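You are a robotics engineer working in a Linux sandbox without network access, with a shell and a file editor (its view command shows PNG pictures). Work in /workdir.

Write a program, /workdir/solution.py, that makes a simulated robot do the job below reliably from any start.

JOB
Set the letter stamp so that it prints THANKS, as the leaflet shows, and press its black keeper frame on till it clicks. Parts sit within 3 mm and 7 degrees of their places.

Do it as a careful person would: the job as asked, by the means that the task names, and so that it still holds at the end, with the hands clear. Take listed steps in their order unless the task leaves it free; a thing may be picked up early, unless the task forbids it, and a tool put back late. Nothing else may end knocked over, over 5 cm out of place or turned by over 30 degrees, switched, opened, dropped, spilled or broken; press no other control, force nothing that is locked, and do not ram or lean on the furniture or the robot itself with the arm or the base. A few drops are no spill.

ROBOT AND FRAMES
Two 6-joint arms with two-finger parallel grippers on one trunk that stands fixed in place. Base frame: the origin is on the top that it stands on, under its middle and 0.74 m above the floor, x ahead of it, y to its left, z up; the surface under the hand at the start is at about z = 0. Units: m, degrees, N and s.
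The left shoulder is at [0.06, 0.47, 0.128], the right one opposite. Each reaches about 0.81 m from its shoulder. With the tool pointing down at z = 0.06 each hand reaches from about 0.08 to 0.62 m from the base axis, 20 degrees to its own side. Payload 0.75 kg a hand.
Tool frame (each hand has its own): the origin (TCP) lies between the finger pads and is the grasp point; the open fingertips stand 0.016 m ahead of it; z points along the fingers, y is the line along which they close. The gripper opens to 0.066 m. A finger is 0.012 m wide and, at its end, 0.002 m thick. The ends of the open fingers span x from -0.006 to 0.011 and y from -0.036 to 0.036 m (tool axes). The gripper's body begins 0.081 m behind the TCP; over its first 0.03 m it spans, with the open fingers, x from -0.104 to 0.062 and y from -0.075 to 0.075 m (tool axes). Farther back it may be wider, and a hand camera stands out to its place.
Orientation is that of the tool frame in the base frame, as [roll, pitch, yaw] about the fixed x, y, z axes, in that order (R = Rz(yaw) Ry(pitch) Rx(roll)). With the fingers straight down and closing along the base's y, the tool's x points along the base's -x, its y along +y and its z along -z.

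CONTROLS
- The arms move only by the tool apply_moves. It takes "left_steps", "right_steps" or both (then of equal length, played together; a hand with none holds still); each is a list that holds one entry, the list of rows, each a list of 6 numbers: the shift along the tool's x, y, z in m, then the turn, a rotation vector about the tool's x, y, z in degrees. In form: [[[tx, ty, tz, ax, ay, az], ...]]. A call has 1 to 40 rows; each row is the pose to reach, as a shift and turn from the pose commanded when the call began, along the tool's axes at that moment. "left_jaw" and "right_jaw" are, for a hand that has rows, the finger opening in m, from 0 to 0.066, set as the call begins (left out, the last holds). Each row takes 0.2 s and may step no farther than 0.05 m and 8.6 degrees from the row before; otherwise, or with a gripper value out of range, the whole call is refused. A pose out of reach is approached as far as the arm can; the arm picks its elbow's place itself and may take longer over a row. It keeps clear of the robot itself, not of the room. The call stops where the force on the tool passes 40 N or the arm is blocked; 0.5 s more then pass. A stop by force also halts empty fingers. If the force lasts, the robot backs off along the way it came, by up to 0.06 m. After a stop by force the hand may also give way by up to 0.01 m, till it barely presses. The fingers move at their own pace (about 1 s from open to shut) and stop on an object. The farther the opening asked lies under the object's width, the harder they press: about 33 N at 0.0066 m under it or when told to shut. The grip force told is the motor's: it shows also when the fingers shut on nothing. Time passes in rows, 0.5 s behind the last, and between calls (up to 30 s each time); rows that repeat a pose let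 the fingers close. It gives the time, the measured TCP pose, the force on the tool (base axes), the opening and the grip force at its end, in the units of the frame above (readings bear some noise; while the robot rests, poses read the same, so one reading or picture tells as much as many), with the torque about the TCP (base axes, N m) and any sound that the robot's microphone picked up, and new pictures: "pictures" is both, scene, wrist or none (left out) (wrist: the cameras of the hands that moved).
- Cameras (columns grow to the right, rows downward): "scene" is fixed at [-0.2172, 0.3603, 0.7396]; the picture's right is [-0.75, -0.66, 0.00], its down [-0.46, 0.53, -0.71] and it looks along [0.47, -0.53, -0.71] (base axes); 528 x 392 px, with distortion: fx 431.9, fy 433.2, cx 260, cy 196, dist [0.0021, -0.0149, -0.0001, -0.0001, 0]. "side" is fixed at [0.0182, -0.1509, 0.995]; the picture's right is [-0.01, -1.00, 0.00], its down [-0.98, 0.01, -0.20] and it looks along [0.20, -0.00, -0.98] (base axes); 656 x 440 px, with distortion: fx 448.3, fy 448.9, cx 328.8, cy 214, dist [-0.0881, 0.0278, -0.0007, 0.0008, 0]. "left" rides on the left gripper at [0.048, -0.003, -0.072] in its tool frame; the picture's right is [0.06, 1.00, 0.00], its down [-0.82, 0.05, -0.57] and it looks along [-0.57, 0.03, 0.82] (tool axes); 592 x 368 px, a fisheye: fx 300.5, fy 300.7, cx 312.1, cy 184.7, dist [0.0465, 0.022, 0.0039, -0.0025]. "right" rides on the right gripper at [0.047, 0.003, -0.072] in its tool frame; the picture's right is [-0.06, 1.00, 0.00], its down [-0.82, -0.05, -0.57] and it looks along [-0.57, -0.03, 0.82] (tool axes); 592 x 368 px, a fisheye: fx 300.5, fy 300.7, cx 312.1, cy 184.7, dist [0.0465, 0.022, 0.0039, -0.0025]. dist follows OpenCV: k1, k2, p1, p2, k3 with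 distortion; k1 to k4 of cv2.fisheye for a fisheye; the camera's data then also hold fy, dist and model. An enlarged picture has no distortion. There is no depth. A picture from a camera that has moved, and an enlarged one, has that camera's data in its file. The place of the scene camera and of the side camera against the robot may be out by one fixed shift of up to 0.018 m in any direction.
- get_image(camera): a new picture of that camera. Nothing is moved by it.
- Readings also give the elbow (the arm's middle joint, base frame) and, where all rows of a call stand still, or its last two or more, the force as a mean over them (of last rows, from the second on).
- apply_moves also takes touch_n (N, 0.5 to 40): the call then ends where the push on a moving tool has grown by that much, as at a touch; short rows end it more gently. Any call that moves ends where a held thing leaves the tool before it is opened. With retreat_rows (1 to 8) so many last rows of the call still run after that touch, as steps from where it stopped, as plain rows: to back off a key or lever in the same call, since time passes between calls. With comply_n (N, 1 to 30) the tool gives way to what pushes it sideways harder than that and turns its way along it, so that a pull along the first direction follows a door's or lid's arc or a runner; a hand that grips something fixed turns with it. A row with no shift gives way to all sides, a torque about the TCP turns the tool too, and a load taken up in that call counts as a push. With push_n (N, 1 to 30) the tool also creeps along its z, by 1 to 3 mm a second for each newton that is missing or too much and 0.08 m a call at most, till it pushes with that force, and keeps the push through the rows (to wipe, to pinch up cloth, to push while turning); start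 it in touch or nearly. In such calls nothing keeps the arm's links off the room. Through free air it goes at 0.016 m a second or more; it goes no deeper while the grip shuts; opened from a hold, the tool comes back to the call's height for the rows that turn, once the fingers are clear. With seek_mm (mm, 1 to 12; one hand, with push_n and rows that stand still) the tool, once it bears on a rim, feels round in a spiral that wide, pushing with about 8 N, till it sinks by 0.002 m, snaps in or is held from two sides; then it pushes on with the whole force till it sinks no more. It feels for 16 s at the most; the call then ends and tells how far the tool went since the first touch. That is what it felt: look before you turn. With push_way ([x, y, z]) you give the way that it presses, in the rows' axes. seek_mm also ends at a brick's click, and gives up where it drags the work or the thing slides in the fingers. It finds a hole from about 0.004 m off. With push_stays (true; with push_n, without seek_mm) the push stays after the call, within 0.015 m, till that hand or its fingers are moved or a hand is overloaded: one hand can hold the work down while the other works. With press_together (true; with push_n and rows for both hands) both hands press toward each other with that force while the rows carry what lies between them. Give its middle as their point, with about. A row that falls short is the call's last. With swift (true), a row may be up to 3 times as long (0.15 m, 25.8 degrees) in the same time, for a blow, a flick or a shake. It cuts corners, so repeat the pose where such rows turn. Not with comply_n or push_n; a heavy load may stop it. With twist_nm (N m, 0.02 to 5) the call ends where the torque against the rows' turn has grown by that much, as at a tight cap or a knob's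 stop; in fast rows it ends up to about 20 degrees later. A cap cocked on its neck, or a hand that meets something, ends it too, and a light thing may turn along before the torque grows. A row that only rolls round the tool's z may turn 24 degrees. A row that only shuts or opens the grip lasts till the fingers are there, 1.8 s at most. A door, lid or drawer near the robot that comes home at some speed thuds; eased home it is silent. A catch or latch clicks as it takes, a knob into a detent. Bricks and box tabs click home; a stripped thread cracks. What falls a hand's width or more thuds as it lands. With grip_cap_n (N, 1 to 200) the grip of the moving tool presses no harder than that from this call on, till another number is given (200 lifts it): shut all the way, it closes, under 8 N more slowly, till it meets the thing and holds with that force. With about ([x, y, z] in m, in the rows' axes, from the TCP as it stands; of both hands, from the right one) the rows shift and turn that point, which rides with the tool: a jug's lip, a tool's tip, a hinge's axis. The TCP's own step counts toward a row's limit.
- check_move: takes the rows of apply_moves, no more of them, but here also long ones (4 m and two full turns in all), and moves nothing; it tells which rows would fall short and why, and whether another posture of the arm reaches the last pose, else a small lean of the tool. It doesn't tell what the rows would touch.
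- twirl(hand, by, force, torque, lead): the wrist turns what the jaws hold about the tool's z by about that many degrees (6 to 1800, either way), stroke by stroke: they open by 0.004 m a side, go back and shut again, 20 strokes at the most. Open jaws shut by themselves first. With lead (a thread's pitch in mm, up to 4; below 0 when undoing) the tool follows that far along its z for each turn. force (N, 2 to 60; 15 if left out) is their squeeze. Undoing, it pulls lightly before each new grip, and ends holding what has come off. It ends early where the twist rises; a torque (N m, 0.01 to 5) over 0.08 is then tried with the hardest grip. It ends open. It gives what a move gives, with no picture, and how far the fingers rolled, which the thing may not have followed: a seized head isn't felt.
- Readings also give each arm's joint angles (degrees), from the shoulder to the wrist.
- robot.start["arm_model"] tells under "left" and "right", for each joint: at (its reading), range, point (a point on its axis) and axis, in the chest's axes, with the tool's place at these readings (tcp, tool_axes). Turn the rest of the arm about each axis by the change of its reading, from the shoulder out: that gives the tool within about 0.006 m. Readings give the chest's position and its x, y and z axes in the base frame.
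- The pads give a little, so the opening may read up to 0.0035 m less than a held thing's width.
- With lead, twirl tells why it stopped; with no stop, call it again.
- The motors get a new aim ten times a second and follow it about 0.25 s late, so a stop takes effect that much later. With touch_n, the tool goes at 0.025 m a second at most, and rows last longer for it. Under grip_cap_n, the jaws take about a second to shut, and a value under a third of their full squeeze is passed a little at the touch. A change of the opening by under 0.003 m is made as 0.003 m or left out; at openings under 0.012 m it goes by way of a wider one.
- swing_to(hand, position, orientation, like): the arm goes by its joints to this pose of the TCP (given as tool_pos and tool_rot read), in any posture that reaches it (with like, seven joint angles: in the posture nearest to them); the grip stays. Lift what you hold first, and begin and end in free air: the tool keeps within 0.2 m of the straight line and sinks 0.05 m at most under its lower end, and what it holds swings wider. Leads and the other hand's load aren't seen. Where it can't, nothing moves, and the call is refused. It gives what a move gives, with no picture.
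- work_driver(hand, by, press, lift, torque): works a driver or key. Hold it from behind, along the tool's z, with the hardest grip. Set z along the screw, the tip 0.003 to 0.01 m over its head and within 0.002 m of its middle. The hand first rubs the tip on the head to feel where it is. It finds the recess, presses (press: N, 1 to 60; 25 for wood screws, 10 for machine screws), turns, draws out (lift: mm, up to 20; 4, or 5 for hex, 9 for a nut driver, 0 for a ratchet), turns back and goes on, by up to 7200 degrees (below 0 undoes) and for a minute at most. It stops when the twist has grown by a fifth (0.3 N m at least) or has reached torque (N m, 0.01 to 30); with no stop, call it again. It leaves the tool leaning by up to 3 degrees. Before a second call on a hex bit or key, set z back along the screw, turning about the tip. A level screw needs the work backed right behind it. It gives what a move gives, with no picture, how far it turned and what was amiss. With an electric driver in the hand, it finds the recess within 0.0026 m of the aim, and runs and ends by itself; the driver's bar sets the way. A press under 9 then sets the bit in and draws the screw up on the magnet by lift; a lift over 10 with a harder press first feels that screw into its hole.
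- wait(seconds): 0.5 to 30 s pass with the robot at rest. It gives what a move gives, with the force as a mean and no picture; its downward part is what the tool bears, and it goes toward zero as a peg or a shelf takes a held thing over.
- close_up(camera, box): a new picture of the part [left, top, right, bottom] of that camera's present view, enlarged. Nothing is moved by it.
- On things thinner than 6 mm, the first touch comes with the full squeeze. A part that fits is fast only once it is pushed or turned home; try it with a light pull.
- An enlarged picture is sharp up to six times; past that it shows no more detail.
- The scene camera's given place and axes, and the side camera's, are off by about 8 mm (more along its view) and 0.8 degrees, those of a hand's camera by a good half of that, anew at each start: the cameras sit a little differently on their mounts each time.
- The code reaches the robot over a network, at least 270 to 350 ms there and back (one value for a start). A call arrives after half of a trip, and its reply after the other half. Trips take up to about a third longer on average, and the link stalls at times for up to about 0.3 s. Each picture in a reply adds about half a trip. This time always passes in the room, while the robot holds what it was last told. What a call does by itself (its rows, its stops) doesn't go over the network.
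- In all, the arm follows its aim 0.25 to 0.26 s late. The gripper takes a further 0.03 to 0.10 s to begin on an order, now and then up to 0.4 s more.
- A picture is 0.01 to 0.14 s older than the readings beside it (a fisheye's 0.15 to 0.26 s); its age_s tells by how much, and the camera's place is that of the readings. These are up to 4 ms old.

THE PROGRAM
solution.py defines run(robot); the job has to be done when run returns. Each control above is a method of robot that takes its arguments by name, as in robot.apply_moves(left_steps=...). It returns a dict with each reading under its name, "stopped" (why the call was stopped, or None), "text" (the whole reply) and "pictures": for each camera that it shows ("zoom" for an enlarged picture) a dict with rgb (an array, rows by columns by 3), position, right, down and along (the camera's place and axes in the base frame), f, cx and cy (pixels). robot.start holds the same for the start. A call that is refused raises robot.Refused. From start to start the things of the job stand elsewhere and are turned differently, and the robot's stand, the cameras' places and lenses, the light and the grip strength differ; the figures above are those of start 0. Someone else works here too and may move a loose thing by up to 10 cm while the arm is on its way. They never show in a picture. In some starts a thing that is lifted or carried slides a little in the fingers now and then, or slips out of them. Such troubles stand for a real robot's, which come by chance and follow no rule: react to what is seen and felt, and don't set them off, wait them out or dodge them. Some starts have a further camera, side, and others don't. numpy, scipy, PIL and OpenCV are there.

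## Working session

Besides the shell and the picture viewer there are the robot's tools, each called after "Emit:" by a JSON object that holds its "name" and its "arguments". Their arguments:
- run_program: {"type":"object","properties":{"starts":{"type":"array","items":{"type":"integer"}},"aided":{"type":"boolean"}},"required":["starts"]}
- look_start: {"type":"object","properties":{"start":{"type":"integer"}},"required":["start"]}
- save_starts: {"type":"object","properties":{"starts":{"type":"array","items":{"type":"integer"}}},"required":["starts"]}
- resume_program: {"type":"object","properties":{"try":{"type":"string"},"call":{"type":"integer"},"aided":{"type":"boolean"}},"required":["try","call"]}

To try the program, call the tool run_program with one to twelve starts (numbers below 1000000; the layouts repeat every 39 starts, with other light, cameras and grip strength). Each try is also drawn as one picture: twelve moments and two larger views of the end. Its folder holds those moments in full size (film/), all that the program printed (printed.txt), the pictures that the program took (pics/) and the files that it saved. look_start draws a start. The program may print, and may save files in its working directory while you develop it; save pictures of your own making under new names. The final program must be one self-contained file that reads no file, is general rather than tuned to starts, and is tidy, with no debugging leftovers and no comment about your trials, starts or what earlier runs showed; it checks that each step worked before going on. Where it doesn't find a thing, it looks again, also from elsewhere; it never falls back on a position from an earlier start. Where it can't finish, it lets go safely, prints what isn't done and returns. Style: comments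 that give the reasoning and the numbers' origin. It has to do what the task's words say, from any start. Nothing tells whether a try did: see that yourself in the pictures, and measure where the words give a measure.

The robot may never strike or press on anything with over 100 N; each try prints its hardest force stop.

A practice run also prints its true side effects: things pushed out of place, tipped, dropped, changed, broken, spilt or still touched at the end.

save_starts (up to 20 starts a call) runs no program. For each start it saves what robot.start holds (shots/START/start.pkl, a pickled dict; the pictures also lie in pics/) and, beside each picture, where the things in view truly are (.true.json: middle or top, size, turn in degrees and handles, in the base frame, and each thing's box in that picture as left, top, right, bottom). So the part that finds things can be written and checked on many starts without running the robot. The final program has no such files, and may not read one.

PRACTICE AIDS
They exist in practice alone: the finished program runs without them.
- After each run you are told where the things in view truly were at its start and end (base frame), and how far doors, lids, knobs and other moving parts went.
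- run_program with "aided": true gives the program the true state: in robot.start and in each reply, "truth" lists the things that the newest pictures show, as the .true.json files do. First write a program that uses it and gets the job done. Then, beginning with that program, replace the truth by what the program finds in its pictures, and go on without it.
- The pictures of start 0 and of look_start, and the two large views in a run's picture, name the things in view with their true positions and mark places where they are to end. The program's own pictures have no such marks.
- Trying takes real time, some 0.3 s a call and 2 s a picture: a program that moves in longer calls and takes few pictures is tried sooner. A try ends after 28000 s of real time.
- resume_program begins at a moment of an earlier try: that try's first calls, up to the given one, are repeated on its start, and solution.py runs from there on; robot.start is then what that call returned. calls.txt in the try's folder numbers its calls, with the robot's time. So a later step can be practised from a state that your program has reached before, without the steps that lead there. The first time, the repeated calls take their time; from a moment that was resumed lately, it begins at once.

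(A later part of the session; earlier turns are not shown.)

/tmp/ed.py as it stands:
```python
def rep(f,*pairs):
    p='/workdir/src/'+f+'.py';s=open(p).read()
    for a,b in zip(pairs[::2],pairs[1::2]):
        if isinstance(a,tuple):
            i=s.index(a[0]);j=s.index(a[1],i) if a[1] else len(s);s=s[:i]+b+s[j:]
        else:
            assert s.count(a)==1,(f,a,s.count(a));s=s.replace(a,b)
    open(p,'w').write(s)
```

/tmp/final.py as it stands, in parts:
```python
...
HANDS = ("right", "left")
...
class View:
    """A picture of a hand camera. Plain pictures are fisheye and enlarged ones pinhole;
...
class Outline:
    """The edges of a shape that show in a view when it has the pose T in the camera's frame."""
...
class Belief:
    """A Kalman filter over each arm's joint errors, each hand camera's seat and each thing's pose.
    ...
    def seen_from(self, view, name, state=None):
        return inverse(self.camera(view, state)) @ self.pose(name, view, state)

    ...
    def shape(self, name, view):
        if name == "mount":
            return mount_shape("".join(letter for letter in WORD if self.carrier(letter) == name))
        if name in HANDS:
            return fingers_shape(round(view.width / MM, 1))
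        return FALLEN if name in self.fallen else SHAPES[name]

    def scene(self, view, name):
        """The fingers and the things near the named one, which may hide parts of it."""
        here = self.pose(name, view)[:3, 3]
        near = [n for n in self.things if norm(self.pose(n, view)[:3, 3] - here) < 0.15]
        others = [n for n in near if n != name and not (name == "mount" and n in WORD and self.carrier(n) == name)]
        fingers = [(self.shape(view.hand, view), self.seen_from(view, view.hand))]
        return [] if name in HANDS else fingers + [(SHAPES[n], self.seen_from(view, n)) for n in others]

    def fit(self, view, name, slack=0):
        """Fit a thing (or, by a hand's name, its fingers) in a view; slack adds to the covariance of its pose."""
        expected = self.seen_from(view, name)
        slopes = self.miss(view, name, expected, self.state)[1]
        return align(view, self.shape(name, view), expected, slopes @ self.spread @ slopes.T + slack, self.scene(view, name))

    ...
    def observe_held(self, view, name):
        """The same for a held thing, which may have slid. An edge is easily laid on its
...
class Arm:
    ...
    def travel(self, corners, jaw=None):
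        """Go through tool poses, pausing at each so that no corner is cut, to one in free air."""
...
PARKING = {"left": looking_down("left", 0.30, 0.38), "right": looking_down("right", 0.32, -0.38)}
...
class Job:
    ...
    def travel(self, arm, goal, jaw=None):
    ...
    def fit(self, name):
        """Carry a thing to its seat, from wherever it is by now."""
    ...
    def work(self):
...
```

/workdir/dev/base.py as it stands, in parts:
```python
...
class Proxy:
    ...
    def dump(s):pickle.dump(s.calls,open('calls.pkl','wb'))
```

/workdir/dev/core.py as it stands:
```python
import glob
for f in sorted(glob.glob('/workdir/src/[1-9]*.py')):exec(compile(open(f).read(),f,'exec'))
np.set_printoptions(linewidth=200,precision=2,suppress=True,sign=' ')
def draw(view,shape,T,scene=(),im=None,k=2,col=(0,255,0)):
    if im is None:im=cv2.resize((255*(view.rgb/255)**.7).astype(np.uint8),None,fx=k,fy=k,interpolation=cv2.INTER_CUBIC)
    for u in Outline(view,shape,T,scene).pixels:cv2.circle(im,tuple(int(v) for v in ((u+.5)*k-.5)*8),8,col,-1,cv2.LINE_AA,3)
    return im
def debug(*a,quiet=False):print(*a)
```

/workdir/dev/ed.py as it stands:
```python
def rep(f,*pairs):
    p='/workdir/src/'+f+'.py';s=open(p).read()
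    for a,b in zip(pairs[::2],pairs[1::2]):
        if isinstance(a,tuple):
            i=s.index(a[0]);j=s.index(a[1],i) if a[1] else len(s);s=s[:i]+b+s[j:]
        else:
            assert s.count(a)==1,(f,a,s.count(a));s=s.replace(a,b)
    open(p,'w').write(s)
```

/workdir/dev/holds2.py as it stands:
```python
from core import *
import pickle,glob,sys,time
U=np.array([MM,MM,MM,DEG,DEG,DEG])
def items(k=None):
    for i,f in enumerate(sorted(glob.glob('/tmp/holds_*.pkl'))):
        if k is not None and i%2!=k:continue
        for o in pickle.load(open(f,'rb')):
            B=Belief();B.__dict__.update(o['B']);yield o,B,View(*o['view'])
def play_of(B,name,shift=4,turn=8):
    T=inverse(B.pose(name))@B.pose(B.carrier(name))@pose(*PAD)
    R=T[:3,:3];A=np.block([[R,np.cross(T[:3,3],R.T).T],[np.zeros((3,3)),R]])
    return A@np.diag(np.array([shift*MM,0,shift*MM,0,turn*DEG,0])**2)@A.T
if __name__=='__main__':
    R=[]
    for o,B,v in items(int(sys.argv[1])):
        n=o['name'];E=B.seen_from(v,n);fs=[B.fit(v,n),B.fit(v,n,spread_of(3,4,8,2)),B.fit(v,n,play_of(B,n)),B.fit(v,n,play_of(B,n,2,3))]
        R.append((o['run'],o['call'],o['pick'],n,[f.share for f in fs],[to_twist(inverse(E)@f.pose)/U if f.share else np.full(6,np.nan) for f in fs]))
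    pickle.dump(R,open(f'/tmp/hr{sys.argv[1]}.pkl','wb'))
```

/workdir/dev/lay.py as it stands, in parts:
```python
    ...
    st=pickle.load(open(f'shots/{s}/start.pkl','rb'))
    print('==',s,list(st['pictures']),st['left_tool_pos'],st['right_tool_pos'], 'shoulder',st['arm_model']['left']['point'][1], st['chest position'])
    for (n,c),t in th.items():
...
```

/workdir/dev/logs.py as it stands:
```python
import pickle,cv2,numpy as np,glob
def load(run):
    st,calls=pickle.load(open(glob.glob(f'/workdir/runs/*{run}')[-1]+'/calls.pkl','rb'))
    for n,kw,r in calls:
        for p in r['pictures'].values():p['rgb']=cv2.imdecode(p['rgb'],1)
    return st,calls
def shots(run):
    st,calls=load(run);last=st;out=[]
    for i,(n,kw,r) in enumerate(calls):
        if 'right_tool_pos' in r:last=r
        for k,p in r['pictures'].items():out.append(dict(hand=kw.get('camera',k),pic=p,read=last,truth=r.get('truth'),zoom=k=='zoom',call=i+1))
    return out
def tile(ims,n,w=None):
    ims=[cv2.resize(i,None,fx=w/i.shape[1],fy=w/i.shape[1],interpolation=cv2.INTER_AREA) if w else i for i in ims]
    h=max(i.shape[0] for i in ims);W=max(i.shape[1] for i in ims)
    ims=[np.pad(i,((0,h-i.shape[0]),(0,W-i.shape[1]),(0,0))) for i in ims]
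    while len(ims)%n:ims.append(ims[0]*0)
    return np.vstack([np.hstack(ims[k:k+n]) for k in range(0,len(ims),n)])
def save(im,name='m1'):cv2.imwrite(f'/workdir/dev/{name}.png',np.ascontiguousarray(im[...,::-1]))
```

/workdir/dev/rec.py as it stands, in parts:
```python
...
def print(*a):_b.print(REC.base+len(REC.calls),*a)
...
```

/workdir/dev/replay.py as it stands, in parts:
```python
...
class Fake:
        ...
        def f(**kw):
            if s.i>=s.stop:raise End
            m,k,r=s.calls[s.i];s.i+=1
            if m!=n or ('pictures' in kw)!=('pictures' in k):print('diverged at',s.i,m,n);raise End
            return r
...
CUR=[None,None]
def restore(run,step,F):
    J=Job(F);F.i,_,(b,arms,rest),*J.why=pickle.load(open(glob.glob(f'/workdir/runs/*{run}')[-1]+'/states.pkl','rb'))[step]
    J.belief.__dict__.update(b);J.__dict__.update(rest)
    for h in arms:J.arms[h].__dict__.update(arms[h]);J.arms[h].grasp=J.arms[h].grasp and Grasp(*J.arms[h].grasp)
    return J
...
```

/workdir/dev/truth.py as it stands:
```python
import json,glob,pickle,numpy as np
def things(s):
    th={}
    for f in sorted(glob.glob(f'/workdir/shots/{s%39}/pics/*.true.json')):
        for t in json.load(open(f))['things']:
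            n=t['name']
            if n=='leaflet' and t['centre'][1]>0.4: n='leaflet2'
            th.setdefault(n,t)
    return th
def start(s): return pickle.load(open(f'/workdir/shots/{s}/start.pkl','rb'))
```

Emit:
{"name": "run_program", "arguments": {"starts": [178,179,180,181,182,183,184,185,186,187,188,189]}}

```text
start 178: the program ran to its end; ended at 457 s after 193 calls; force stops 0; side effects: none; picture: runs/032_start178/film.png
truly, at the start (base frame, m): maple stamp mount middle [0.114, -0.026, 0.016], turned 69.0 degrees; red letter block middle [0.258, -0.238, 0.015], turned -133.0 degrees; orange letter block middle [0.328, -0.375, 0.015], turned 78.0 degrees; yellow letter block middle [0.209, -0.152, 0.015], turned 4.0 degrees; green letter block middle [0.311, -0.09, 0.015], turned 19.0 degrees; blue letter block middle [0.157, -0.253, 0.015], turned 71.0 degrees; purple letter block middle [0.251, -0.021, 0.015], turned -178.0 degrees; black keeper frame middle [0.36, -0.16, 0.015], turned -90.0 degrees; pink letter block middle [0.303, 0.04, 0.015], turned -90.0 degrees; white ball finial middle [0.245, 0.222, 0.011], turned -90.0 degrees; teal letter block middle [0.303, -0.3, 0.015], turned -90.0 degrees; treats chalkboard middle [0.375, 0.27, 0.072], turned -90.0 degrees; white ball finial middle [0.245, 0.28, 0.011], turned -90.0 degrees; leaflet middle [0.607, -0.125, 0.133], turned -91.0 degrees
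truly, at the end (base frame, m): maple stamp mount middle [0.114, -0.026, 0.016], turned 69.0 degrees; red letter block middle [0.134, 0.025, 0.031], turned 69.0 degrees; orange letter block middle [0.126, 0.005, 0.031], turned -111.0 degrees; yellow letter block middle [0.118, -0.016, 0.031], turned 69.0 degrees; green letter block middle [0.11, -0.036, 0.031], turned 69.0 degrees; blue letter block middle [0.102, -0.056, 0.031], turned 69.0 degrees; purple letter block middle [0.094, -0.077, 0.031], turned -111.0 degrees; black keeper frame middle [0.114, -0.026, 0.028], turned -111.0 degrees; treats chalkboard middle [0.375, 0.27, 0.072], turned -90.0 degrees; terrazzo sign foot middle [0.28, 0.44, 0.016], turned -90.0 degrees; teal letter block middle [0.303, -0.3, 0.015], turned -90.0 degrees; white ball finial middle [0.245, 0.28, 0.011], turned -90.0 degrees; white ball finial middle [0.245, 0.222, 0.011], turned -90.0 degrees; grooved post middle [0.317, 0.625, 0.08], turned 0.0 degrees; grooved post middle [0.253, 0.625, 0.08], turned 0.0 degrees; leaflet middle [0.594, 0.53, 0.133], turned -90.0 degrees
27 moved Y [ 0.306 -0.319] 0.93
27 moved Y [ 0.307 -0.296] 0.93
78 hold 0.74 0 > 0.84
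103 hold 0.91 33 > 0.97
103 slide [-0.4  0.1 -3.1  0.3  0.5  0. ]
174 hold 0.87 0 > 0.92
188 # apply_moves {'heard': 'snap'}
189 pressed right 0.006 21 [0.2, 2.1, 23.1]
191 The stamp is set and its keeper has clicked.

start 179: the program ran to its end; ended at 561 s after 226 calls; force stops 0; side effects: none; picture: runs/032_start179/film.png
truly, at the start (base frame, m): maple stamp mount middle [0.139, -0.147, 0.016], turned -63.0 degrees; red letter block middle [0.226, 0.134, 0.015], turned 147.0 degrees; orange letter block middle [0.3, -0.306, 0.015], turned -161.0 degrees; yellow letter block middle [0.152, 0.136, 0.015], turned -74.0 degrees; green letter block middle [0.424, -0.288, 0.015], turned 80.0 degrees; blue letter block middle [0.166, 0.004, 0.015], turned 50.0 degrees; purple letter block middle [0.285, -0.039, 0.015], turned 67.0 degrees; black keeper frame middle [0.36, -0.06, 0.015], turned -90.0 degrees; pink letter block middle [0.303, 0.14, 0.015], turned -90.0 degrees; leaflet middle [0.511, -0.024, 0.133], turned -94.0 degrees; teal letter block middle [0.303, -0.2, 0.015], turned -90.0 degrees; white ball finial middle [0.245, 0.322, 0.011], turned -90.0 degrees; treats chalkboard middle [0.375, 0.37, 0.072], turned -90.0 degrees; white ball finial middle [0.245, 0.38, 0.011], turned -90.0 degrees
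truly, at the end (base frame, m): maple stamp mount middle [0.139, -0.147, 0.016], turned -64.0 degrees; red letter block middle [0.114, -0.098, 0.031], turned 117.0 degrees; orange letter block middle [0.124, -0.118, 0.031], turned 117.0 degrees; yellow letter block middle [0.134, -0.137, 0.031], turned 117.0 degrees; green letter block middle [0.144, -0.157, 0.031], turned 117.0 degrees; blue letter block middle [0.154, -0.177, 0.031], turned 116.0 degrees; purple letter block middle [0.164, -0.196, 0.031], turned -63.0 degrees; black keeper frame middle [0.139, -0.147, 0.028], turned 116.0 degrees; treats chalkboard middle [0.375, 0.37, 0.072], turned -90.0 degrees; white ball finial middle [0.245, 0.38, 0.011], turned -90.0 degrees; white ball finial middle [0.245, 0.322, 0.011], turned -90.0 degrees; terrazzo sign foot middle [0.28, 0.54, 0.016], turned -90.0 degrees; teal letter block middle [0.303, -0.2, 0.015], turned -90.0 degrees; pink letter block middle [0.303, 0.14, 0.015], turned -90.0 degrees; grooved post middle [0.317, 0.725, 0.08], turned 0.0 degrees; grooved post middle [0.253, 0.725, 0.08], turned 0.0 degrees
39 hold 0.93 0 > 0.96
46 nudged [ 1.6 -0.7 -0.2 -0.3 -0.4 -0.1]
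75 A left 2.5 
134 hold 0.82 6 > 0.98
186 slide [ 0.   0.   0.3  0.1 -3.3 -0.1]
187 keeper: keeper did not go in
221 # apply_moves {'heard': 'snap'}
222 pressed right 0.004 25 [0.8, 0.0, 25.0]
224 The stamp is set and its keeper has clicked.

start 180: the program ran to its end; ended at 629 s after 256 calls; force stops 0; side effects: none; picture: runs/032_start180/film.png
truly, at the start (base frame, m): maple stamp mount middle [0.197, -0.072, 0.016], turned 4.0 degrees; red letter block middle [0.068, 0.039, 0.015], turned -86.0 degrees; orange letter block middle [0.438, 0.05, 0.015], turned -167.0 degrees; yellow letter block middle [0.235, 0.235, 0.015], turned 1.0 degrees; green letter block middle [0.296, -0.149, 0.015], turned -119.0 degrees; blue letter block middle [0.371, -0.262, 0.015], turned -49.0 degrees; purple letter block middle [0.243, -0.184, 0.015], turned -153.0 degrees; black keeper frame middle [0.36, -0.06, 0.015], turned -90.0 degrees; pink letter block middle [0.303, 0.14, 0.015], turned -90.0 degrees; teal letter block middle [0.303, -0.2, 0.015], turned -90.0 degrees; leaflet middle [0.583, 0.025, 0.133], turned -94.0 degrees; treats chalkboard middle [0.375, 0.37, 0.072], turned -90.0 degrees; white ball finial middle [0.245, 0.322, 0.011], turned -90.0 degrees; white ball finial middle [0.245, 0.38, 0.011], turned -90.0 degrees
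truly, at the end (base frame, m): maple stamp mount middle [0.197, -0.072, 0.016], turned 4.0 degrees; red letter block middle [0.142, -0.076, 0.031], turned -176.0 degrees; orange letter block middle [0.164, -0.075, 0.031], turned -176.0 degrees; yellow letter block middle [0.186, -0.073, 0.031], turned -176.0 degrees; green letter block middle [0.208, -0.072, 0.031], turned -176.0 degrees; blue letter block middle [0.229, -0.07, 0.031], turned -176.0 degrees; purple letter block middle [0.251, -0.068, 0.031], turned 4.0 degrees; black keeper frame middle [0.197, -0.072, 0.028], turned -176.0 degrees; treats chalkboard middle [0.375, 0.37, 0.072], turned -90.0 degrees; white ball finial middle [0.245, 0.38, 0.011], turned -90.0 degrees; white ball finial middle [0.245, 0.322, 0.011], turned -90.0 degrees; terrazzo sign foot middle [0.28, 0.54, 0.016], turned -90.0 degrees; teal letter block middle [0.303, -0.2, 0.015], turned -90.0 degrees; pink letter block middle [0.303, 0.14, 0.015], turned -90.0 degrees; grooved post middle [0.317, 0.725, 0.08], turned 0.0 degrees; grooved post middle [0.253, 0.725, 0.08], turned 0.0 degrees
29 T: T is not where it was
31 moved T [ 0.101 -0.009] 0.95
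47 hold 0.82 7 > 0.97
47 slide [ 0.   0.1 -2.3  0.2 -0.4 -0.1]
62 H left 2.1 
80 nudged [-0.2 -0.4  0.9  0.3  0.1 -0.1]
86 A left 2.0 
97 hold 0.76 1 > 0.86
97 slide [ 0.5  0.3 -2.4  0.2  0.9  0.1]
102 hold 0.80 2 > 0.96
102 slide [-0.2  0.  -2.1  0.   1.6  0.1]
143 hold 0.92 3 > 0.98
216 nudged [ 0.2  1.  12.   0.4 -0.1  0. ]
219 hold 0.56 16 > 0.90
219 slide [ 0.3 -0.1  0.9 -0.1  6.2 -0. ]
219 keeper: keeper has slid in the fingers
251 # apply_moves {'heard': 'snap'}
252 pressed right 0.004 21 [0.9, 2.0, 24.7]
254 The stamp is set and its keeper has clicked.

start 181: the program ran to its end; ended at 528 s after 212 calls; force stops 0; side effects: none; picture: runs/032_start181/film.png
truly, at the start (base frame, m): maple stamp mount middle [0.246, -0.033, 0.016], turned 89.0 degrees; red letter block middle [0.157, 0.229, 0.015], turned 177.0 degrees; orange letter block middle [0.107, -0.202, 0.015], turned -153.0 degrees; yellow letter block middle [0.187, -0.113, 0.015], turned -73.0 degrees; green letter block middle [0.267, -0.277, 0.015], turned 151.0 degrees; blue letter block middle [0.153, -0.37, 0.015], turned -139.0 degrees; purple letter block middle [0.238, 0.161, 0.015], turned -63.0 degrees; black keeper frame middle [0.355, -0.061, 0.015], turned -91.0 degrees; pink letter block middle [0.303, 0.14, 0.015], turned -90.0 degrees; teal letter block middle [0.303, -0.2, 0.015], turned -90.0 degrees; leaflet middle [0.53, -0.155, 0.133], turned -89.0 degrees; white ball finial middle [0.245, 0.322, 0.011], turned -90.0 degrees; treats chalkboard middle [0.375, 0.37, 0.072], turned -90.0 degrees; white ball finial middle [0.245, 0.38, 0.011], turned -90.0 degrees
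truly, at the end (base frame, m): maple stamp mount middle [0.246, -0.033, 0.016], turned 89.0 degrees; red letter block middle [0.247, 0.022, 0.031], turned 89.0 degrees; orange letter block middle [0.246, 0.0, 0.031], turned 89.0 degrees; yellow letter block middle [0.246, -0.022, 0.031], turned 89.0 degrees; green letter block middle [0.245, -0.044, 0.031], turned -91.0 degrees; blue letter block middle [0.245, -0.066, 0.031], turned 89.0 degrees; purple letter block middle [0.244, -0.088, 0.031], turned 89.0 degrees; black keeper frame middle [0.246, -0.033, 0.028], turned -91.0 degrees; treats chalkboard middle [0.375, 0.37, 0.072], turned -90.0 degrees; white ball finial middle [0.245, 0.38, 0.011], turned -90.0 degrees; white ball finial middle [0.245, 0.322, 0.011], turned -90.0 degrees; terrazzo sign foot middle [0.28, 0.54, 0.016], turned -90.0 degrees; teal letter block middle [0.303, -0.2, 0.015], turned -90.0 degrees; leaflet middle [0.53, -0.155, 0.133], turned -89.0 degrees; pink letter block middle [0.303, 0.14, 0.015], turned -90.0 degrees; grooved post middle [0.317, 0.725, 0.08], turned 0.0 degrees
125 K right 5.5 
135 hold 0.81 1 > 0.92
207 # apply_moves {'heard': 'snap'}
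208 pressed right 0.004 25 [0.8, 2.8, 24.8]
210 The stamp is set and its keeper has clicked.

start 182: the program ran to its end; ended at 512 s after 203 calls; force stops 0; side effects: none; picture: runs/032_start182/film.png
truly, at the start (base frame, m): maple stamp mount middle [0.119, 0.048, 0.016], turned 72.0 degrees; red letter block middle [0.176, 0.188, 0.015], turned -25.0 degrees; orange letter block middle [0.302, -0.038, 0.015], turned 177.0 degrees; yellow letter block middle [0.214, -0.007, 0.015], turned -124.0 degrees; green letter block middle [0.409, -0.011, 0.015], turned 98.0 degrees; blue letter block middle [0.411, 0.065, 0.015], turned -108.0 degrees; purple letter block middle [0.198, 0.12, 0.015], turned -98.0 degrees; black keeper frame middle [0.36, -0.06, 0.015], turned -90.0 degrees; pink letter block middle [0.303, 0.14, 0.015], turned -90.0 degrees; treats chalkboard middle [0.375, 0.37, 0.072], turned -90.0 degrees; teal letter block middle [0.303, -0.2, 0.015], turned -90.0 degrees; white ball finial middle [0.245, 0.322, 0.011], turned -90.0 degrees; white ball finial middle [0.245, 0.38, 0.011], turned -90.0 degrees; leaflet middle [0.591, 0.056, 0.133], turned -94.0 degrees; terrazzo sign foot middle [0.28, 0.54, 0.016], turned -90.0 degrees
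truly, at the end (base frame, m): maple stamp mount middle [0.119, 0.047, 0.016], turned 72.0 degrees; red letter block middle [0.103, -0.006, 0.031], turned -108.0 degrees; orange letter block middle [0.109, 0.015, 0.031], turned -108.0 degrees; yellow letter block middle [0.116, 0.036, 0.031], turned -108.0 degrees; green letter block middle [0.122, 0.057, 0.031], turned 72.0 degrees; blue letter block middle [0.129, 0.078, 0.031], turned -108.0 degrees; purple letter block middle [0.136, 0.099, 0.031], turned -108.0 degrees; black keeper frame middle [0.119, 0.047, 0.028], turned 72.0 degrees; treats chalkboard middle [0.375, 0.37, 0.072], turned -90.0 degrees; white ball finial middle [0.245, 0.38, 0.011], turned -90.0 degrees; white ball finial middle [0.245, 0.322, 0.011], turned -90.0 degrees; terrazzo sign foot middle [0.28, 0.54, 0.016], turned -90.0 degrees; teal letter block middle [0.303, -0.2, 0.015], turned -90.0 degrees; pink letter block middle [0.303, 0.14, 0.015], turned -90.0 degrees; grooved post middle [0.317, 0.725, 0.08], turned 0.0 degrees; grooved post middle [0.253, 0.725, 0.08], turned 0.0 degrees
0 # apply_moves {'left hand out of reach, approached as far as the arm can': 'row 23 (row 23: the arm would meet the other arm; short by 0.006 m and 4.0 degrees)'}
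1 # swing_to {'the right wrist leant on something, up to 6 N': ''}
4 # apply_moves {'the right wrist leant on something, up to 9 N': ''}
198 # apply_moves {'heard': 'snap'}
199 pressed right -0.004 21 [1.0, 6.5, 22.0]
201 The stamp is set and its keeper has clicked.

start 183: the program ran to its end; ended at 502 s after 214 calls; force stops 0; side effects: none; picture: runs/032_start183/film.png
truly, at the start (base frame, m): maple stamp mount middle [0.119, -0.192, 0.016], turned -127.0 degrees; red letter block middle [0.472, -0.15, 0.015], turned 37.0 degrees; orange letter block middle [0.421, -0.056, 0.015], turned -136.0 degrees; yellow letter block middle [0.107, 0.059, 0.015], turned -169.0 degrees; green letter block middle [0.251, -0.114, 0.015], turned 144.0 degrees; blue letter block middle [0.347, -0.286, 0.015], turned 4.0 degrees; purple letter block middle [0.294, -0.221, 0.015], turned -139.0 degrees; black keeper frame middle [0.36, -0.16, 0.015], turned -90.0 degrees; grooved post middle [0.317, 0.625, 0.08], turned 0.0 degrees; leaflet middle [0.594, 0.53, 0.133], turned -90.0 degrees; teal letter block middle [0.303, -0.3, 0.015], turned -90.0 degrees; terrazzo sign foot middle [0.28, 0.44, 0.016], turned -90.0 degrees; treats chalkboard middle [0.375, 0.27, 0.072], turned -90.0 degrees; grooved post middle [0.253, 0.625, 0.08], turned 0.0 degrees; white ball finial middle [0.245, 0.28, 0.011], turned -90.0 degrees; leaflet middle [0.613, -0.203, 0.133], turned -91.0 degrees
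truly, at the end (base frame, m): maple stamp mount middle [0.12, -0.191, 0.016], turned -128.0 degrees; red letter block middle [0.087, -0.235, 0.031], turned -128.0 degrees; orange letter block middle [0.1, -0.217, 0.031], turned 52.0 degrees; yellow letter block middle [0.113, -0.2, 0.031], turned -128.0 degrees; green letter block middle [0.127, -0.183, 0.031], turned 52.0 degrees; blue letter block middle [0.14, -0.165, 0.031], turned -128.0 degrees; purple letter block middle [0.154, -0.148, 0.031], turned -128.0 degrees; black keeper frame middle [0.12, -0.191, 0.028], turned 53.0 degrees; treats chalkboard middle [0.375, 0.27, 0.072], turned -90.0 degrees; terrazzo sign foot middle [0.28, 0.44, 0.016], turned -90.0 degrees; teal letter block middle [0.303, -0.3, 0.015], turned -90.0 degrees; white ball finial middle [0.245, 0.28, 0.011], turned -90.0 degrees; white ball finial middle [0.245, 0.222, 0.011], turned -90.0 degrees; grooved post middle [0.317, 0.625, 0.08], turned 0.0 degrees; grooved post middle [0.253, 0.625, 0.08], turned 0.0 degrees; leaflet middle [0.594, 0.53, 0.133], turned -90.0 degrees
156 hold 0.92 0 > 0.97
199 after True [ 0.3  0.2  2.  -0.2  0.2  0.2]
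209 # apply_moves {'heard': 'snap'}
210 pressed right 0.004 25 [0.3, -0.8, 24.1]
212 The stamp is set and its keeper has clicked.

start 184: the program ran to its end; ended at 486 s after 205 calls; force stops 0; side effects: none; picture: runs/032_start184/film.png
truly, at the start (base frame, m): maple stamp mount middle [0.221, -0.036, 0.016], turned 49.0 degrees; red letter block middle [0.321, 0.063, 0.015], turned -65.0 degrees; orange letter block middle [0.43, -0.138, 0.015], turned -139.0 degrees; yellow letter block middle [0.346, 0.113, 0.015], turned 169.0 degrees; green letter block middle [0.347, -0.203, 0.015], turned -153.0 degrees; blue letter block middle [0.417, 0.045, 0.015], turned -7.0 degrees; purple letter block middle [0.171, -0.162, 0.015], turned -79.0 degrees; black keeper frame middle [0.36, -0.06, 0.015], turned -90.0 degrees; pink letter block middle [0.303, 0.14, 0.015], turned -90.0 degrees; teal letter block middle [0.303, -0.2, 0.015], turned -90.0 degrees; leaflet middle [0.601, -0.096, 0.133], turned -84.0 degrees; white ball finial middle [0.245, 0.322, 0.011], turned -90.0 degrees; treats chalkboard middle [0.375, 0.37, 0.072], turned -90.0 degrees; white ball finial middle [0.245, 0.38, 0.011], turned -90.0 degrees
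truly, at the end (base frame, m): maple stamp mount middle [0.222, -0.038, 0.016], turned 49.0 degrees; red letter block middle [0.185, -0.079, 0.031], turned -131.0 degrees; orange letter block middle [0.2, -0.063, 0.031], turned -131.0 degrees; yellow letter block middle [0.214, -0.046, 0.031], turned -131.0 degrees; green letter block middle [0.229, -0.03, 0.031], turned -131.0 degrees; blue letter block middle [0.243, -0.013, 0.031], turned -131.0 degrees; purple letter block middle [0.258, 0.003, 0.031], turned -131.0 degrees; black keeper frame middle [0.222, -0.038, 0.028], turned 49.0 degrees; treats chalkboard middle [0.375, 0.37, 0.072], turned -90.0 degrees; white ball finial middle [0.245, 0.38, 0.011], turned -90.0 degrees; white ball finial middle [0.245, 0.322, 0.011], turned -90.0 degrees; terrazzo sign foot middle [0.28, 0.54, 0.016], turned -90.0 degrees; teal letter block middle [0.303, -0.2, 0.015], turned -90.0 degrees; pink letter block middle [0.303, 0.14, 0.015], turned -90.0 degrees; grooved post middle [0.317, 0.725, 0.08], turned 0.0 degrees; grooved post middle [0.253, 0.725, 0.08], turned 0.0 degrees
43 hold 0.29 1 > 0.88
43 slide [ 0.2  0.  -4.   0.1 -0.6  0. ]
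113 nudged [-2.1 -0.6 -0.2 -0.1  0.6  0. ]
137 hold 0.79 10 > 1.00
137 slide [ 0.3  0.  -2.3 -0.  -0.2  0. ]
200 # apply_moves {'heard': 'snap'}
201 pressed right 0.004 25 [-0.7, -1.6, 24.7]
203 The stamp is set and its keeper has clicked.

start 185: the program ran to its end; ended at 511 s after 205 calls; force stops 0; side effects: none; picture: runs/032_start185/film.png
truly, at the start (base frame, m): maple stamp mount middle [0.168, -0.256, 0.016], turned -24.0 degrees; red letter block middle [0.224, 0.013, 0.015], turned -174.0 degrees; orange letter block middle [0.38, -0.19, 0.015], turned -8.0 degrees; yellow letter block middle [0.3, -0.073, 0.015], turned -171.0 degrees; green letter block middle [0.475, -0.037, 0.015], turned 83.0 degrees; blue letter block middle [0.165, -0.043, 0.015], turned 101.0 degrees; purple letter block middle [0.23, -0.057, 0.015], turned -168.0 degrees; black keeper frame middle [0.36, -0.06, 0.015], turned -90.0 degrees; treats chalkboard middle [0.375, 0.37, 0.072], turned -90.0 degrees; terrazzo sign foot middle [0.28, 0.54, 0.016], turned -90.0 degrees; leaflet middle [0.594, 0.63, 0.133], turned -90.0 degrees; white ball finial middle [0.245, 0.38, 0.011], turned -90.0 degrees; grooved post middle [0.317, 0.725, 0.08], turned 0.0 degrees; white ball finial middle [0.245, 0.322, 0.011], turned -90.0 degrees; grooved post middle [0.253, 0.725, 0.08], turned 0.0 degrees; teal letter block middle [0.303, -0.2, 0.015], turned -90.0 degrees
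truly, at the end (base frame, m): maple stamp mount middle [0.166, -0.255, 0.016], turned -24.0 degrees; red letter block middle [0.216, -0.278, 0.031], turned -25.0 degrees; orange letter block middle [0.196, -0.269, 0.031], turned 155.0 degrees; yellow letter block middle [0.176, -0.26, 0.031], turned -25.0 degrees; green letter block middle [0.156, -0.251, 0.031], turned -24.0 degrees; blue letter block middle [0.136, -0.241, 0.031], turned -25.0 degrees; purple letter block middle [0.116, -0.232, 0.031], turned 155.0 degrees; black keeper frame middle [0.166, -0.255, 0.028], turned -25.0 degrees; treats chalkboard middle [0.375, 0.37, 0.072], turned -90.0 degrees; white ball finial middle [0.245, 0.38, 0.011], turned -90.0 degrees; white ball finial middle [0.245, 0.322, 0.011], turned -90.0 degrees; terrazzo sign foot middle [0.28, 0.54, 0.016], turned -90.0 degrees; teal letter block middle [0.303, -0.2, 0.015], turned -90.0 degrees; pink letter block middle [0.303, 0.14, 0.015], turned -90.0 degrees; grooved post middle [0.317, 0.725, 0.08], turned 0.0 degrees; grooved post middle [0.253, 0.725, 0.08], turned 0.0 degrees
29 T: T is not where it was
31 moved T [0.301 0.013] 0.94
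152 hold 0.90 2 > 0.94
179 hold 0.60 21 > 0.96
179 slide [ 0.1 -0.  -3.5 -0.  -0.1  0. ]
200 # apply_moves {'heard': 'snap'}
201 pressed right 0.006 25 [-2.6, -5.1, 24.5]
203 The stamp is set and its keeper has clicked.

start 186: the program ran to its end; ended at 526 s after 220 calls; force stops 0; side effects: none; picture: runs/032_start186/film.png
truly, at the start (base frame, m): maple stamp mount middle [0.38, -0.189, 0.016], turned -96.0 degrees; red letter block middle [0.053, -0.071, 0.015], turned 160.0 degrees; orange letter block middle [0.249, -0.117, 0.015], turned 94.0 degrees; yellow letter block middle [0.204, -0.176, 0.015], turned -45.0 degrees; green letter block middle [0.167, -0.082, 0.015], turned 114.0 degrees; blue letter block middle [0.178, -0.256, 0.015], turned -60.0 degrees; purple letter block middle [0.293, -0.008, 0.015], turned 105.0 degrees; black keeper frame middle [0.31, -0.16, 0.015], turned -90.0 degrees; pink letter block middle [0.253, 0.04, 0.015], turned -90.0 degrees; teal letter block middle [0.253, -0.3, 0.015], turned -90.0 degrees; treats chalkboard middle [0.325, 0.27, 0.072], turned -90.0 degrees; leaflet middle [0.532, -0.119, 0.133], turned -91.0 degrees; white ball finial middle [0.195, 0.222, 0.011], turned -90.0 degrees; white ball finial middle [0.195, 0.28, 0.011], turned -90.0 degrees
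truly, at the end (base frame, m): maple stamp mount middle [0.379, -0.19, 0.016], turned -97.0 degrees; red letter block middle [0.385, -0.135, 0.031], turned 83.0 degrees; orange letter block middle [0.383, -0.157, 0.031], turned 83.0 degrees; yellow letter block middle [0.38, -0.179, 0.031], turned 83.0 degrees; green letter block middle [0.378, -0.201, 0.031], turned -97.0 degrees; blue letter block middle [0.375, -0.222, 0.031], turned 83.0 degrees; purple letter block middle [0.372, -0.244, 0.031], turned -97.0 degrees; black keeper frame middle [0.379, -0.19, 0.028], turned -97.0 degrees; treats chalkboard middle [0.325, 0.27, 0.072], turned -90.0 degrees; terrazzo sign foot middle [0.23, 0.44, 0.016], turned -90.0 degrees; teal letter block middle [0.253, -0.3, 0.015], turned -90.0 degrees; white ball finial middle [0.195, 0.28, 0.011], turned -90.0 degrees; grooved post middle [0.267, 0.625, 0.08], turned 0.0 degrees; white ball finial middle [0.195, 0.222, 0.011], turned -90.0 degrees; grooved post middle [0.203, 0.625, 0.08], turned 0.0 degrees; leaflet middle [0.544, 0.53, 0.133], turned -90.0 degrees
123 hold 0.82 1 > 0.88
146 hold 0.80 0 > 0.96
215 # apply_moves {'heard': 'snap'}
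216 pressed right 0.004 25 [1.5, 1.3, 23.3]
218 The stamp is set and its keeper has clicked.

start 187: the program ran to its end; ended at 488 s after 199 calls; force stops 0; side effects: none; picture: runs/032_start187/film.png
truly, at the start (base frame, m): maple stamp mount middle [0.165, -0.06, 0.016], turned 7.0 degrees; red letter block middle [0.275, 0.217, 0.015], turned -166.0 degrees; orange letter block middle [0.193, -0.215, 0.015], turned -28.0 degrees; yellow letter block middle [0.182, 0.076, 0.015], turned -146.0 degrees; green letter block middle [0.365, -0.106, 0.015], turned -43.0 degrees; blue letter block middle [0.378, -0.242, 0.015], turned 42.0 degrees; purple letter block middle [0.377, 0.01, 0.015], turned -126.0 degrees; black keeper frame middle [0.31, -0.06, 0.015], turned -90.0 degrees; pink letter block middle [0.253, 0.14, 0.015], turned -90.0 degrees; teal letter block middle [0.253, -0.2, 0.015], turned -90.0 degrees; leaflet middle [0.543, -0.15, 0.133], turned -88.0 degrees; white ball finial middle [0.195, 0.322, 0.011], turned -90.0 degrees; treats chalkboard middle [0.325, 0.37, 0.072], turned -90.0 degrees; white ball finial middle [0.195, 0.38, 0.011], turned -90.0 degrees
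truly, at the end (base frame, m): maple stamp mount middle [0.165, -0.061, 0.016], turned 7.0 degrees; red letter block middle [0.11, -0.068, 0.031], turned -173.0 degrees; orange letter block middle [0.132, -0.065, 0.031], turned -173.0 degrees; yellow letter block middle [0.154, -0.062, 0.031], turned -173.0 degrees; green letter block middle [0.176, -0.059, 0.031], turned 7.0 degrees; blue letter block middle [0.197, -0.057, 0.031], turned -173.0 degrees; purple letter block middle [0.219, -0.054, 0.031], turned 7.0 degrees; black keeper frame middle [0.165, -0.061, 0.028], turned 7.0 degrees; treats chalkboard middle [0.325, 0.37, 0.072], turned -90.0 degrees; white ball finial middle [0.195, 0.38, 0.011], turned -90.0 degrees; white ball finial middle [0.195, 0.322, 0.011], turned -90.0 degrees; terrazzo sign foot middle [0.23, 0.54, 0.016], turned -90.0 degrees; teal letter block middle [0.253, -0.2, 0.015], turned -90.0 degrees; pink letter block middle [0.253, 0.14, 0.015], turned -90.0 degrees; leaflet middle [0.543, -0.15, 0.133], turned -88.0 degrees; leaflet middle [0.544, 0.63, 0.133], turned -90.0 degrees
37 slide [ 0.2 -0.2 -2.1 -0.1 -0.1  0. ]
90 nudged [ 0.3 -0.7 -0.1 -0.3  0.1  0. ]
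125 slide [ 0.1  0.2 -2.6 -0.1 -0.8  0.1]
130 hold 0.82 0 > 0.85
147 hold 0.79 0 > 0.88
166 slide [-0.2  0.1 -5.3  0.8  0.  -0.1]
194 # apply_moves {'heard': 'snap'}
195 pressed right 0.004 25 [-0.3, 0.1, 26.2]
197 The stamp is set and its keeper has clicked.

start 188: the program ran to its end; ended at 493 s after 202 calls; force stops 0; side effects: none; picture: runs/032_start188/film.png
truly, at the start (base frame, m): maple stamp mount middle [0.227, 0.013, 0.016], turned 29.0 degrees; red letter block middle [0.105, 0.125, 0.015], turned 154.0 degrees; orange letter block middle [0.432, 0.012, 0.015], turned -43.0 degrees; yellow letter block middle [0.25, 0.173, 0.015], turned -180.0 degrees; green letter block middle [0.414, -0.23, 0.015], turned 79.0 degrees; blue letter block middle [0.281, -0.113, 0.015], turned 177.0 degrees; purple letter block middle [0.213, -0.171, 0.015], turned -177.0 degrees; black keeper frame middle [0.36, -0.06, 0.015], turned -90.0 degrees; pink letter block middle [0.303, 0.14, 0.015], turned -90.0 degrees; teal letter block middle [0.303, -0.2, 0.015], turned -90.0 degrees; leaflet middle [0.594, -0.109, 0.133], turned -95.0 degrees; treats chalkboard middle [0.375, 0.37, 0.072], turned -90.0 degrees; white ball finial middle [0.245, 0.322, 0.011], turned -90.0 degrees; white ball finial middle [0.245, 0.38, 0.011], turned -90.0 degrees
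truly, at the end (base frame, m): maple stamp mount middle [0.227, 0.013, 0.016], turned 30.0 degrees; red letter block middle [0.275, 0.041, 0.031], turned 29.0 degrees; orange letter block middle [0.256, 0.03, 0.031], turned 29.0 degrees; yellow letter block middle [0.237, 0.019, 0.031], turned 30.0 degrees; green letter block middle [0.218, 0.008, 0.031], turned 30.0 degrees; blue letter block middle [0.198, -0.003, 0.031], turned 30.0 degrees; purple letter block middle [0.179, -0.014, 0.031], turned 30.0 degrees; black keeper frame middle [0.227, 0.013, 0.028], turned -150.0 degrees; treats chalkboard middle [0.375, 0.37, 0.072], turned -90.0 degrees; white ball finial middle [0.245, 0.38, 0.011], turned -90.0 degrees; white ball finial middle [0.245, 0.322, 0.011], turned -90.0 degrees; terrazzo sign foot middle [0.28, 0.54, 0.016], turned -90.0 degrees; teal letter block middle [0.303, -0.2, 0.015], turned -90.0 degrees; pink letter block middle [0.303, 0.14, 0.015], turned -90.0 degrees; grooved post middle [0.317, 0.725, 0.08], turned 0.0 degrees; grooved post middle [0.253, 0.725, 0.08], turned 0.0 degrees
30 T: T is not where it was
32 moved T [0.07 0.09] 0.90
63 hold 0.71 5 > 0.84
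63 slide [ 3.5 -0.2 -0.2  0.  -1.3  0. ]
197 # apply_moves {'heard': 'snap'}
198 pressed right 0.004 25 [2.4, 8.5, 25.3]
200 The stamp is set and its keeper has clicked.

start 189: the program ran to its end; ended at 573 s after 249 calls; force stops 0; side effects: none; picture: runs/032_start189/film.png
truly, at the start (base frame, m): maple stamp mount middle [0.241, -0.005, 0.016], turned 65.0 degrees; red letter block middle [0.15, -0.238, 0.015], turned -73.0 degrees; orange letter block middle [0.319, -0.253, 0.015], turned -120.0 degrees; yellow letter block middle [0.129, 0.207, 0.015], turned 177.0 degrees; green letter block middle [0.152, -0.073, 0.015], turned 164.0 degrees; blue letter block middle [0.26, -0.232, 0.015], turned 86.0 degrees; purple letter block middle [0.42, -0.068, 0.015], turned -160.0 degrees; black keeper frame middle [0.36, -0.06, 0.015], turned -90.0 degrees; pink letter block middle [0.303, 0.14, 0.015], turned -90.0 degrees; leaflet middle [0.585, -0.123, 0.133], turned -92.0 degrees; teal letter block middle [0.303, -0.2, 0.015], turned -90.0 degrees; treats chalkboard middle [0.375, 0.37, 0.072], turned -90.0 degrees; white ball finial middle [0.245, 0.322, 0.011], turned -90.0 degrees; white ball finial middle [0.245, 0.38, 0.011], turned -90.0 degrees
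truly, at the end (base frame, m): maple stamp mount middle [0.241, -0.003, 0.016], turned 66.0 degrees; red letter block middle [0.264, 0.047, 0.031], turned 66.0 degrees; orange letter block middle [0.254, 0.027, 0.031], turned -114.0 degrees; yellow letter block middle [0.246, 0.007, 0.031], turned 66.0 degrees; green letter block middle [0.236, -0.014, 0.031], turned -114.0 degrees; blue letter block middle [0.227, -0.034, 0.031], turned 66.0 degrees; purple letter block middle [0.218, -0.054, 0.031], turned -115.0 degrees; black keeper frame middle [0.241, -0.003, 0.028], turned -114.0 degrees; treats chalkboard middle [0.375, 0.37, 0.072], turned -90.0 degrees; white ball finial middle [0.245, 0.38, 0.011], turned -90.0 degrees; white ball finial middle [0.245, 0.322, 0.011], turned -90.0 degrees; terrazzo sign foot middle [0.28, 0.54, 0.016], turned -90.0 degrees; teal letter block middle [0.303, -0.2, 0.015], turned -90.0 degrees; pink letter block middle [0.303, 0.14, 0.015], turned -90.0 degrees; grooved post middle [0.317, 0.725, 0.08], turned 0.0 degrees; grooved post middle [0.253, 0.725, 0.08], turned 0.0 degrees
63 hold 0.79 23 > 0.96
63 slide [-0.1  0.  -2.7  0.1  0.2  0.1]
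69 nudged [ 2.3 -0.6  0.1 -0.  -0.4 -0.1]
86 hold 0.85 0 > 0.91
91 hold 0.87 0 > 0.90
91 slide [-5.9  0.5 -0.2  1.3 10.3 -0.2]
91 A: A has slid in the fingers
105 hold 0.78 2 > 0.87
105 slide [ 4.8 -0.7 -0.7 -1.5 -8.6 -0.1]
105 A: A has slid in the fingers
124 N: N is not where it was
128 moved N [ 0.13  -0.129] 0.96
177 slide [ 0.   0.2  0.6  0.3 -2.2  0.2]
203 slide [ 0.1  0.1 -2.5 -0.3 -0.4 -0. ]
244 # apply_moves {'heard': 'snap'}
245 pressed right 0.004 25 [-0.6, -6.9, 23.4]
247 The stamp is set and its keeper has clicked.
```

```bash
cd /workdir/dev; python3 - <<'E'
from core import *
import truth,pickle
from logs import load
for s in range(39):
    st=truth.start(s);print(s,*[str(np.round(st[h+'_tool_pos'],2)).replace(' ','',1) for h in('left','right')],end='\n' if s%3==2 else ' | ')
st,calls=load('032_start182')
for n,kw,r in [(0,0,st)]+calls[:7]:print(n,r['left_tool_pos'],r['right_tool_pos'],r['right_ft_force'],r['left_ft_force'])
E
grep -l -E "leant|meet the other" ../runs/*/printed.txt; grep -h -E "leant|meet the other" ../runs/0[12]*/printed.txt | cut -c1-150 | head; ls ../runs/032_start182/film
```

```text
0 [0.29 -0.01  0.21] [0.41 -0.44  0.27] | 1 [0.35  0.03  0.21] [0.34 -0.24  0.22] | 2 [0.39  0.47  0.2 ] [0.28 -0.31  0.32]
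3 [0.35  0.03  0.21] [0.36 -0.29  0.27] | 4 [0.35  0.03  0.21] [0.32 -0.34  0.31] | 5 [0.29  0.01  0.21] [0.38 -0.4   0.25]
6 [0.4   0.47  0.27] [0.31 -0.38  0.28] | 7 [0.4   0.47  0.24] [0.3  -0.37  0.24] | 8 [0.4   0.47  0.28] [0.28 -0.39  0.29]
9 [0.4   0.47  0.27] [0.29 -0.43  0.28] | 10 [0.4   0.47  0.25] [0.36 -0.4   0.26] | 11 [0.29  0.01  0.21] [0.3  -0.41  0.24]
12 [0.35  0.06  0.24] [0.37 -0.19  0.21] | 13 [0.35  0.03  0.21] [0.31 -0.28  0.3 ] | 14 [0.4   0.47  0.28] [0.26 -0.37  0.29]
15 [0.35  0.06  0.21] [0.4  -0.26  0.21] | 16 [0.4   0.47  0.25] [0.32 -0.27  0.26] | 17 [0.33  0.12  0.26] [0.37 -0.19  0.21]
18 [0.39  0.47  0.2 ] [0.35 -0.46  0.32] | 19 [0.4   0.47  0.26] [0.28 -0.36  0.27] | 20 [0.29  0.    0.21] [0.35 -0.39  0.3 ]
21 [0.39  0.47  0.2 ] [0.34 -0.38  0.32] | 22 [0.39  0.47  0.2 ] [0.33 -0.44  0.32] | 23 [0.4   0.47  0.29] [0.32 -0.49  0.3 ]
24 [0.29  0.01  0.21] [0.27 -0.23  0.31] | 25 [0.29 -0.01  0.21] [0.31 -0.28  0.26] | 26 [0.28  0.21  0.31] [0.28 -0.05  0.27]
27 [0.39  0.47  0.2 ] [0.33 -0.48  0.34] | 28 [0.29  0.    0.21] [0.31 -0.28  0.3 ] | 29 [0.4   0.47  0.27] [0.39 -0.43  0.28]
30 [0.29 -0.    0.21] [0.4  -0.39  0.27] | 31 [0.35  0.03  0.21] [0.37 -0.38  0.29] | 32 [0.35  0.05  0.21] [0.28 -0.21  0.31]
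33 [0.35  0.07  0.21] [0.42 -0.39  0.26] | 34 [0.39  0.47  0.2 ] [0.36 -0.43  0.31] | 35 [0.32  0.15  0.22] [0.33 -0.12  0.21]
36 [0.39  0.47  0.2 ] [0.31 -0.44  0.33] | 37 [0.4   0.47  0.23] [0.35 -0.38  0.24] | 38 [0.4   0.47  0.23] [0.27 -0.36  0.24]
0 [0.2979, 0.1912, 0.2782] [0.2835, -0.0476, 0.2626] [0.6, -0.8, 0.2] [0.6, 0.4, 0.5]
apply_moves [0.2935, 0.0775, 0.2612] [0.2837, -0.0467, 0.2623] [3.4, 7.4, 5.2] [-6.5, 11.6, -6.1]
swing_to [0.2994, 0.0742, 0.2583] [0.2844, -0.0477, 0.2622] [3.8, 7.3, 4.1] [-1.5, 7.6, 2.2]
apply_moves [0.3, 0.0744, 0.2572] [0.2846, -0.048, 0.262] [2.9, 5.4, 4.6] [7.3, -2.5, 7.6]
apply_moves [0.2999, 0.0745, 0.2569] [0.2846, -0.048, 0.2619] [2.8, 5.3, 4.3] [5.7, -2.5, 6.4]
apply_moves [0.2091, 0.1021, 0.2492] [0.2836, -0.0472, 0.2618] [2.7, 3.9, 3.0] [4.1, -10.6, 3.8]
apply_moves [0.2091, 0.1022, 0.2491] [0.2836, -0.0472, 0.2618] [2.7, 3.2, 2.0] [3.6, -9.7, 4.5]
apply_moves [0.2838, 0.1255, 0.2543] [0.3141, -0.0626, 0.261] [10.6, -1.5, -1.0] [-20.3, 8.0, -5.1]
../runs/007_start6/printed.txt
../runs/032_start182/printed.txt
00_0s.png
01_26s.png
02_46s.png
03_95s.png
04_128s.png
05_154s.png
06_195s.png
07_230s.png
08_285s.png
09_357s.png
10_419s.png
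11_512s.png
```

```bash
cd /workdir; python3 - <<'E'
import sys;sys.path.insert(0,'dev')
from ed import rep
rep('70_job','''        for hand in ("left", "right"):
            arm = self.arms[hand]
''','''        for other, hand in (HANDS, HANDS[::-1]):
            self.arms[other].travel([PARKING[other]])
            arm = self.arms[hand]
''','''            if hand == "left":
                arm.travel([PARKING[hand]])
''','')
E
awk '$1>=84 && $1<=120' runs/032_start189/log.txt | cut -c1-80
cd dev; cat > holds7.py <<'E'
from replay import *
import core,sys
core.debug=lambda *a,**k:None
core.print=lambda *a,**k:None
for run in sys.argv[1:]:
    out=[];oh=Belief.observe_held;pu=Job.pick_up;cnt=[0]
    def pick(J,*a):cnt[0]+=1;pu(J,*a)
    def held(B,view,name):
        out.append(dict(run=run,call=CUR[1].i,pick=cnt[0],name=name,B=copy.deepcopy(B.__dict__),view=(view.hand,dict(view.lens),view.joints,view.width,view.held)))
        return oh(B,view,name)
    Belief.observe_held=held;Job.pick_up=pick
    F=Fake(run);J=restore(run,'T',F);CUR[:]=J,F
    try:J.work()
    except End:pass
    Belief.observe_held=oh;Job.pick_up=pu
    pickle.dump(out,open(f'/tmp/holds_{run}.pkl','wb'))
E
export OMP_NUM_THREADS=1 OPENBLAS_NUM_THREADS=1
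ls ../runs | grep -E '^032' | xargs -P2 -n1 python3 holds7.py 2>&1 | tail -5
python3 - <<'E'
from holds2 import *
from logs import tile,save
import core;core.debug=lambda *a,**k:None
ims=[[],[]]
for run,call in [('032_start189',91),('032_start189',105),('032_start188',63)]:
    o=[o for o in pickle.load(open(f'/tmp/holds_{run}.pkl','rb')) if o['call']==call][0]
    B=Belief();B.__dict__.update(o['B']);v=View(*o['view']);n=o['name'];f=B.fit(v,n);B.observe_held(v,n)
    for row,T,col in zip(ims,(f.pose,B.seen_from(v,n)),((255,0,0),(0,255,0))):
        print(call,len(Outline(v,B.shape(n,v),T,B.scene(v,n)).pixels))
        row.append(draw(v,B.shape(n,v),T,B.scene(v,n),k=1,col=col)[80:500,86:506])
save(tile(ims[0]+ims[1],3))
E
```

```text
86 hold 0.85 0 > 0.91
86 slide [ 0.1 -0.3  0.8 -0.5  0.4  0.1]
91 hold 0.87 0 > 0.90
91 slide [-5.9  0.5 -0.2  1.3 10.3 -0.2]
92 A left 0.2 
95 hold 0.78 1 > 0.80
95 slide [ 0.1  0.1 -0.1  0.2 -0.3 -0.1]
99 hold 0.90 1 > 0.93
99 slide [ 0.   0.2  0.1  0.5 -0.  -0.1]
99 miss 1.5 [-1.4 -0.4 11.8  0.4 -0.2 -0. ]
105 hold 0.78 2 > 0.87
105 slide [ 4.8 -0.7 -0.7 -1.5 -8.6 -0.1]
106 A left 0.0 
109 hold 0.88 2 > 0.91
109 slide [ 0.6 -0.   0.2 -0.2 -0.9  0.2]
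115 hold 0.86 0 > 0.76
115 slide [-0.  -0.   0.2 -0.2  0.2  0.1]
115 miss 0.8 [ 0.4 -0.7 11.9 -0.1  0.3 -0.1]
116 entered [ 0.2 -0.2  6.1 -0.2  0.4 -0.1]
117 down [ 0.4 -0.3  1.  -0.1  0.3 -0.2]
91 77
91 82
105 83
105 75
63 96
63 97
```

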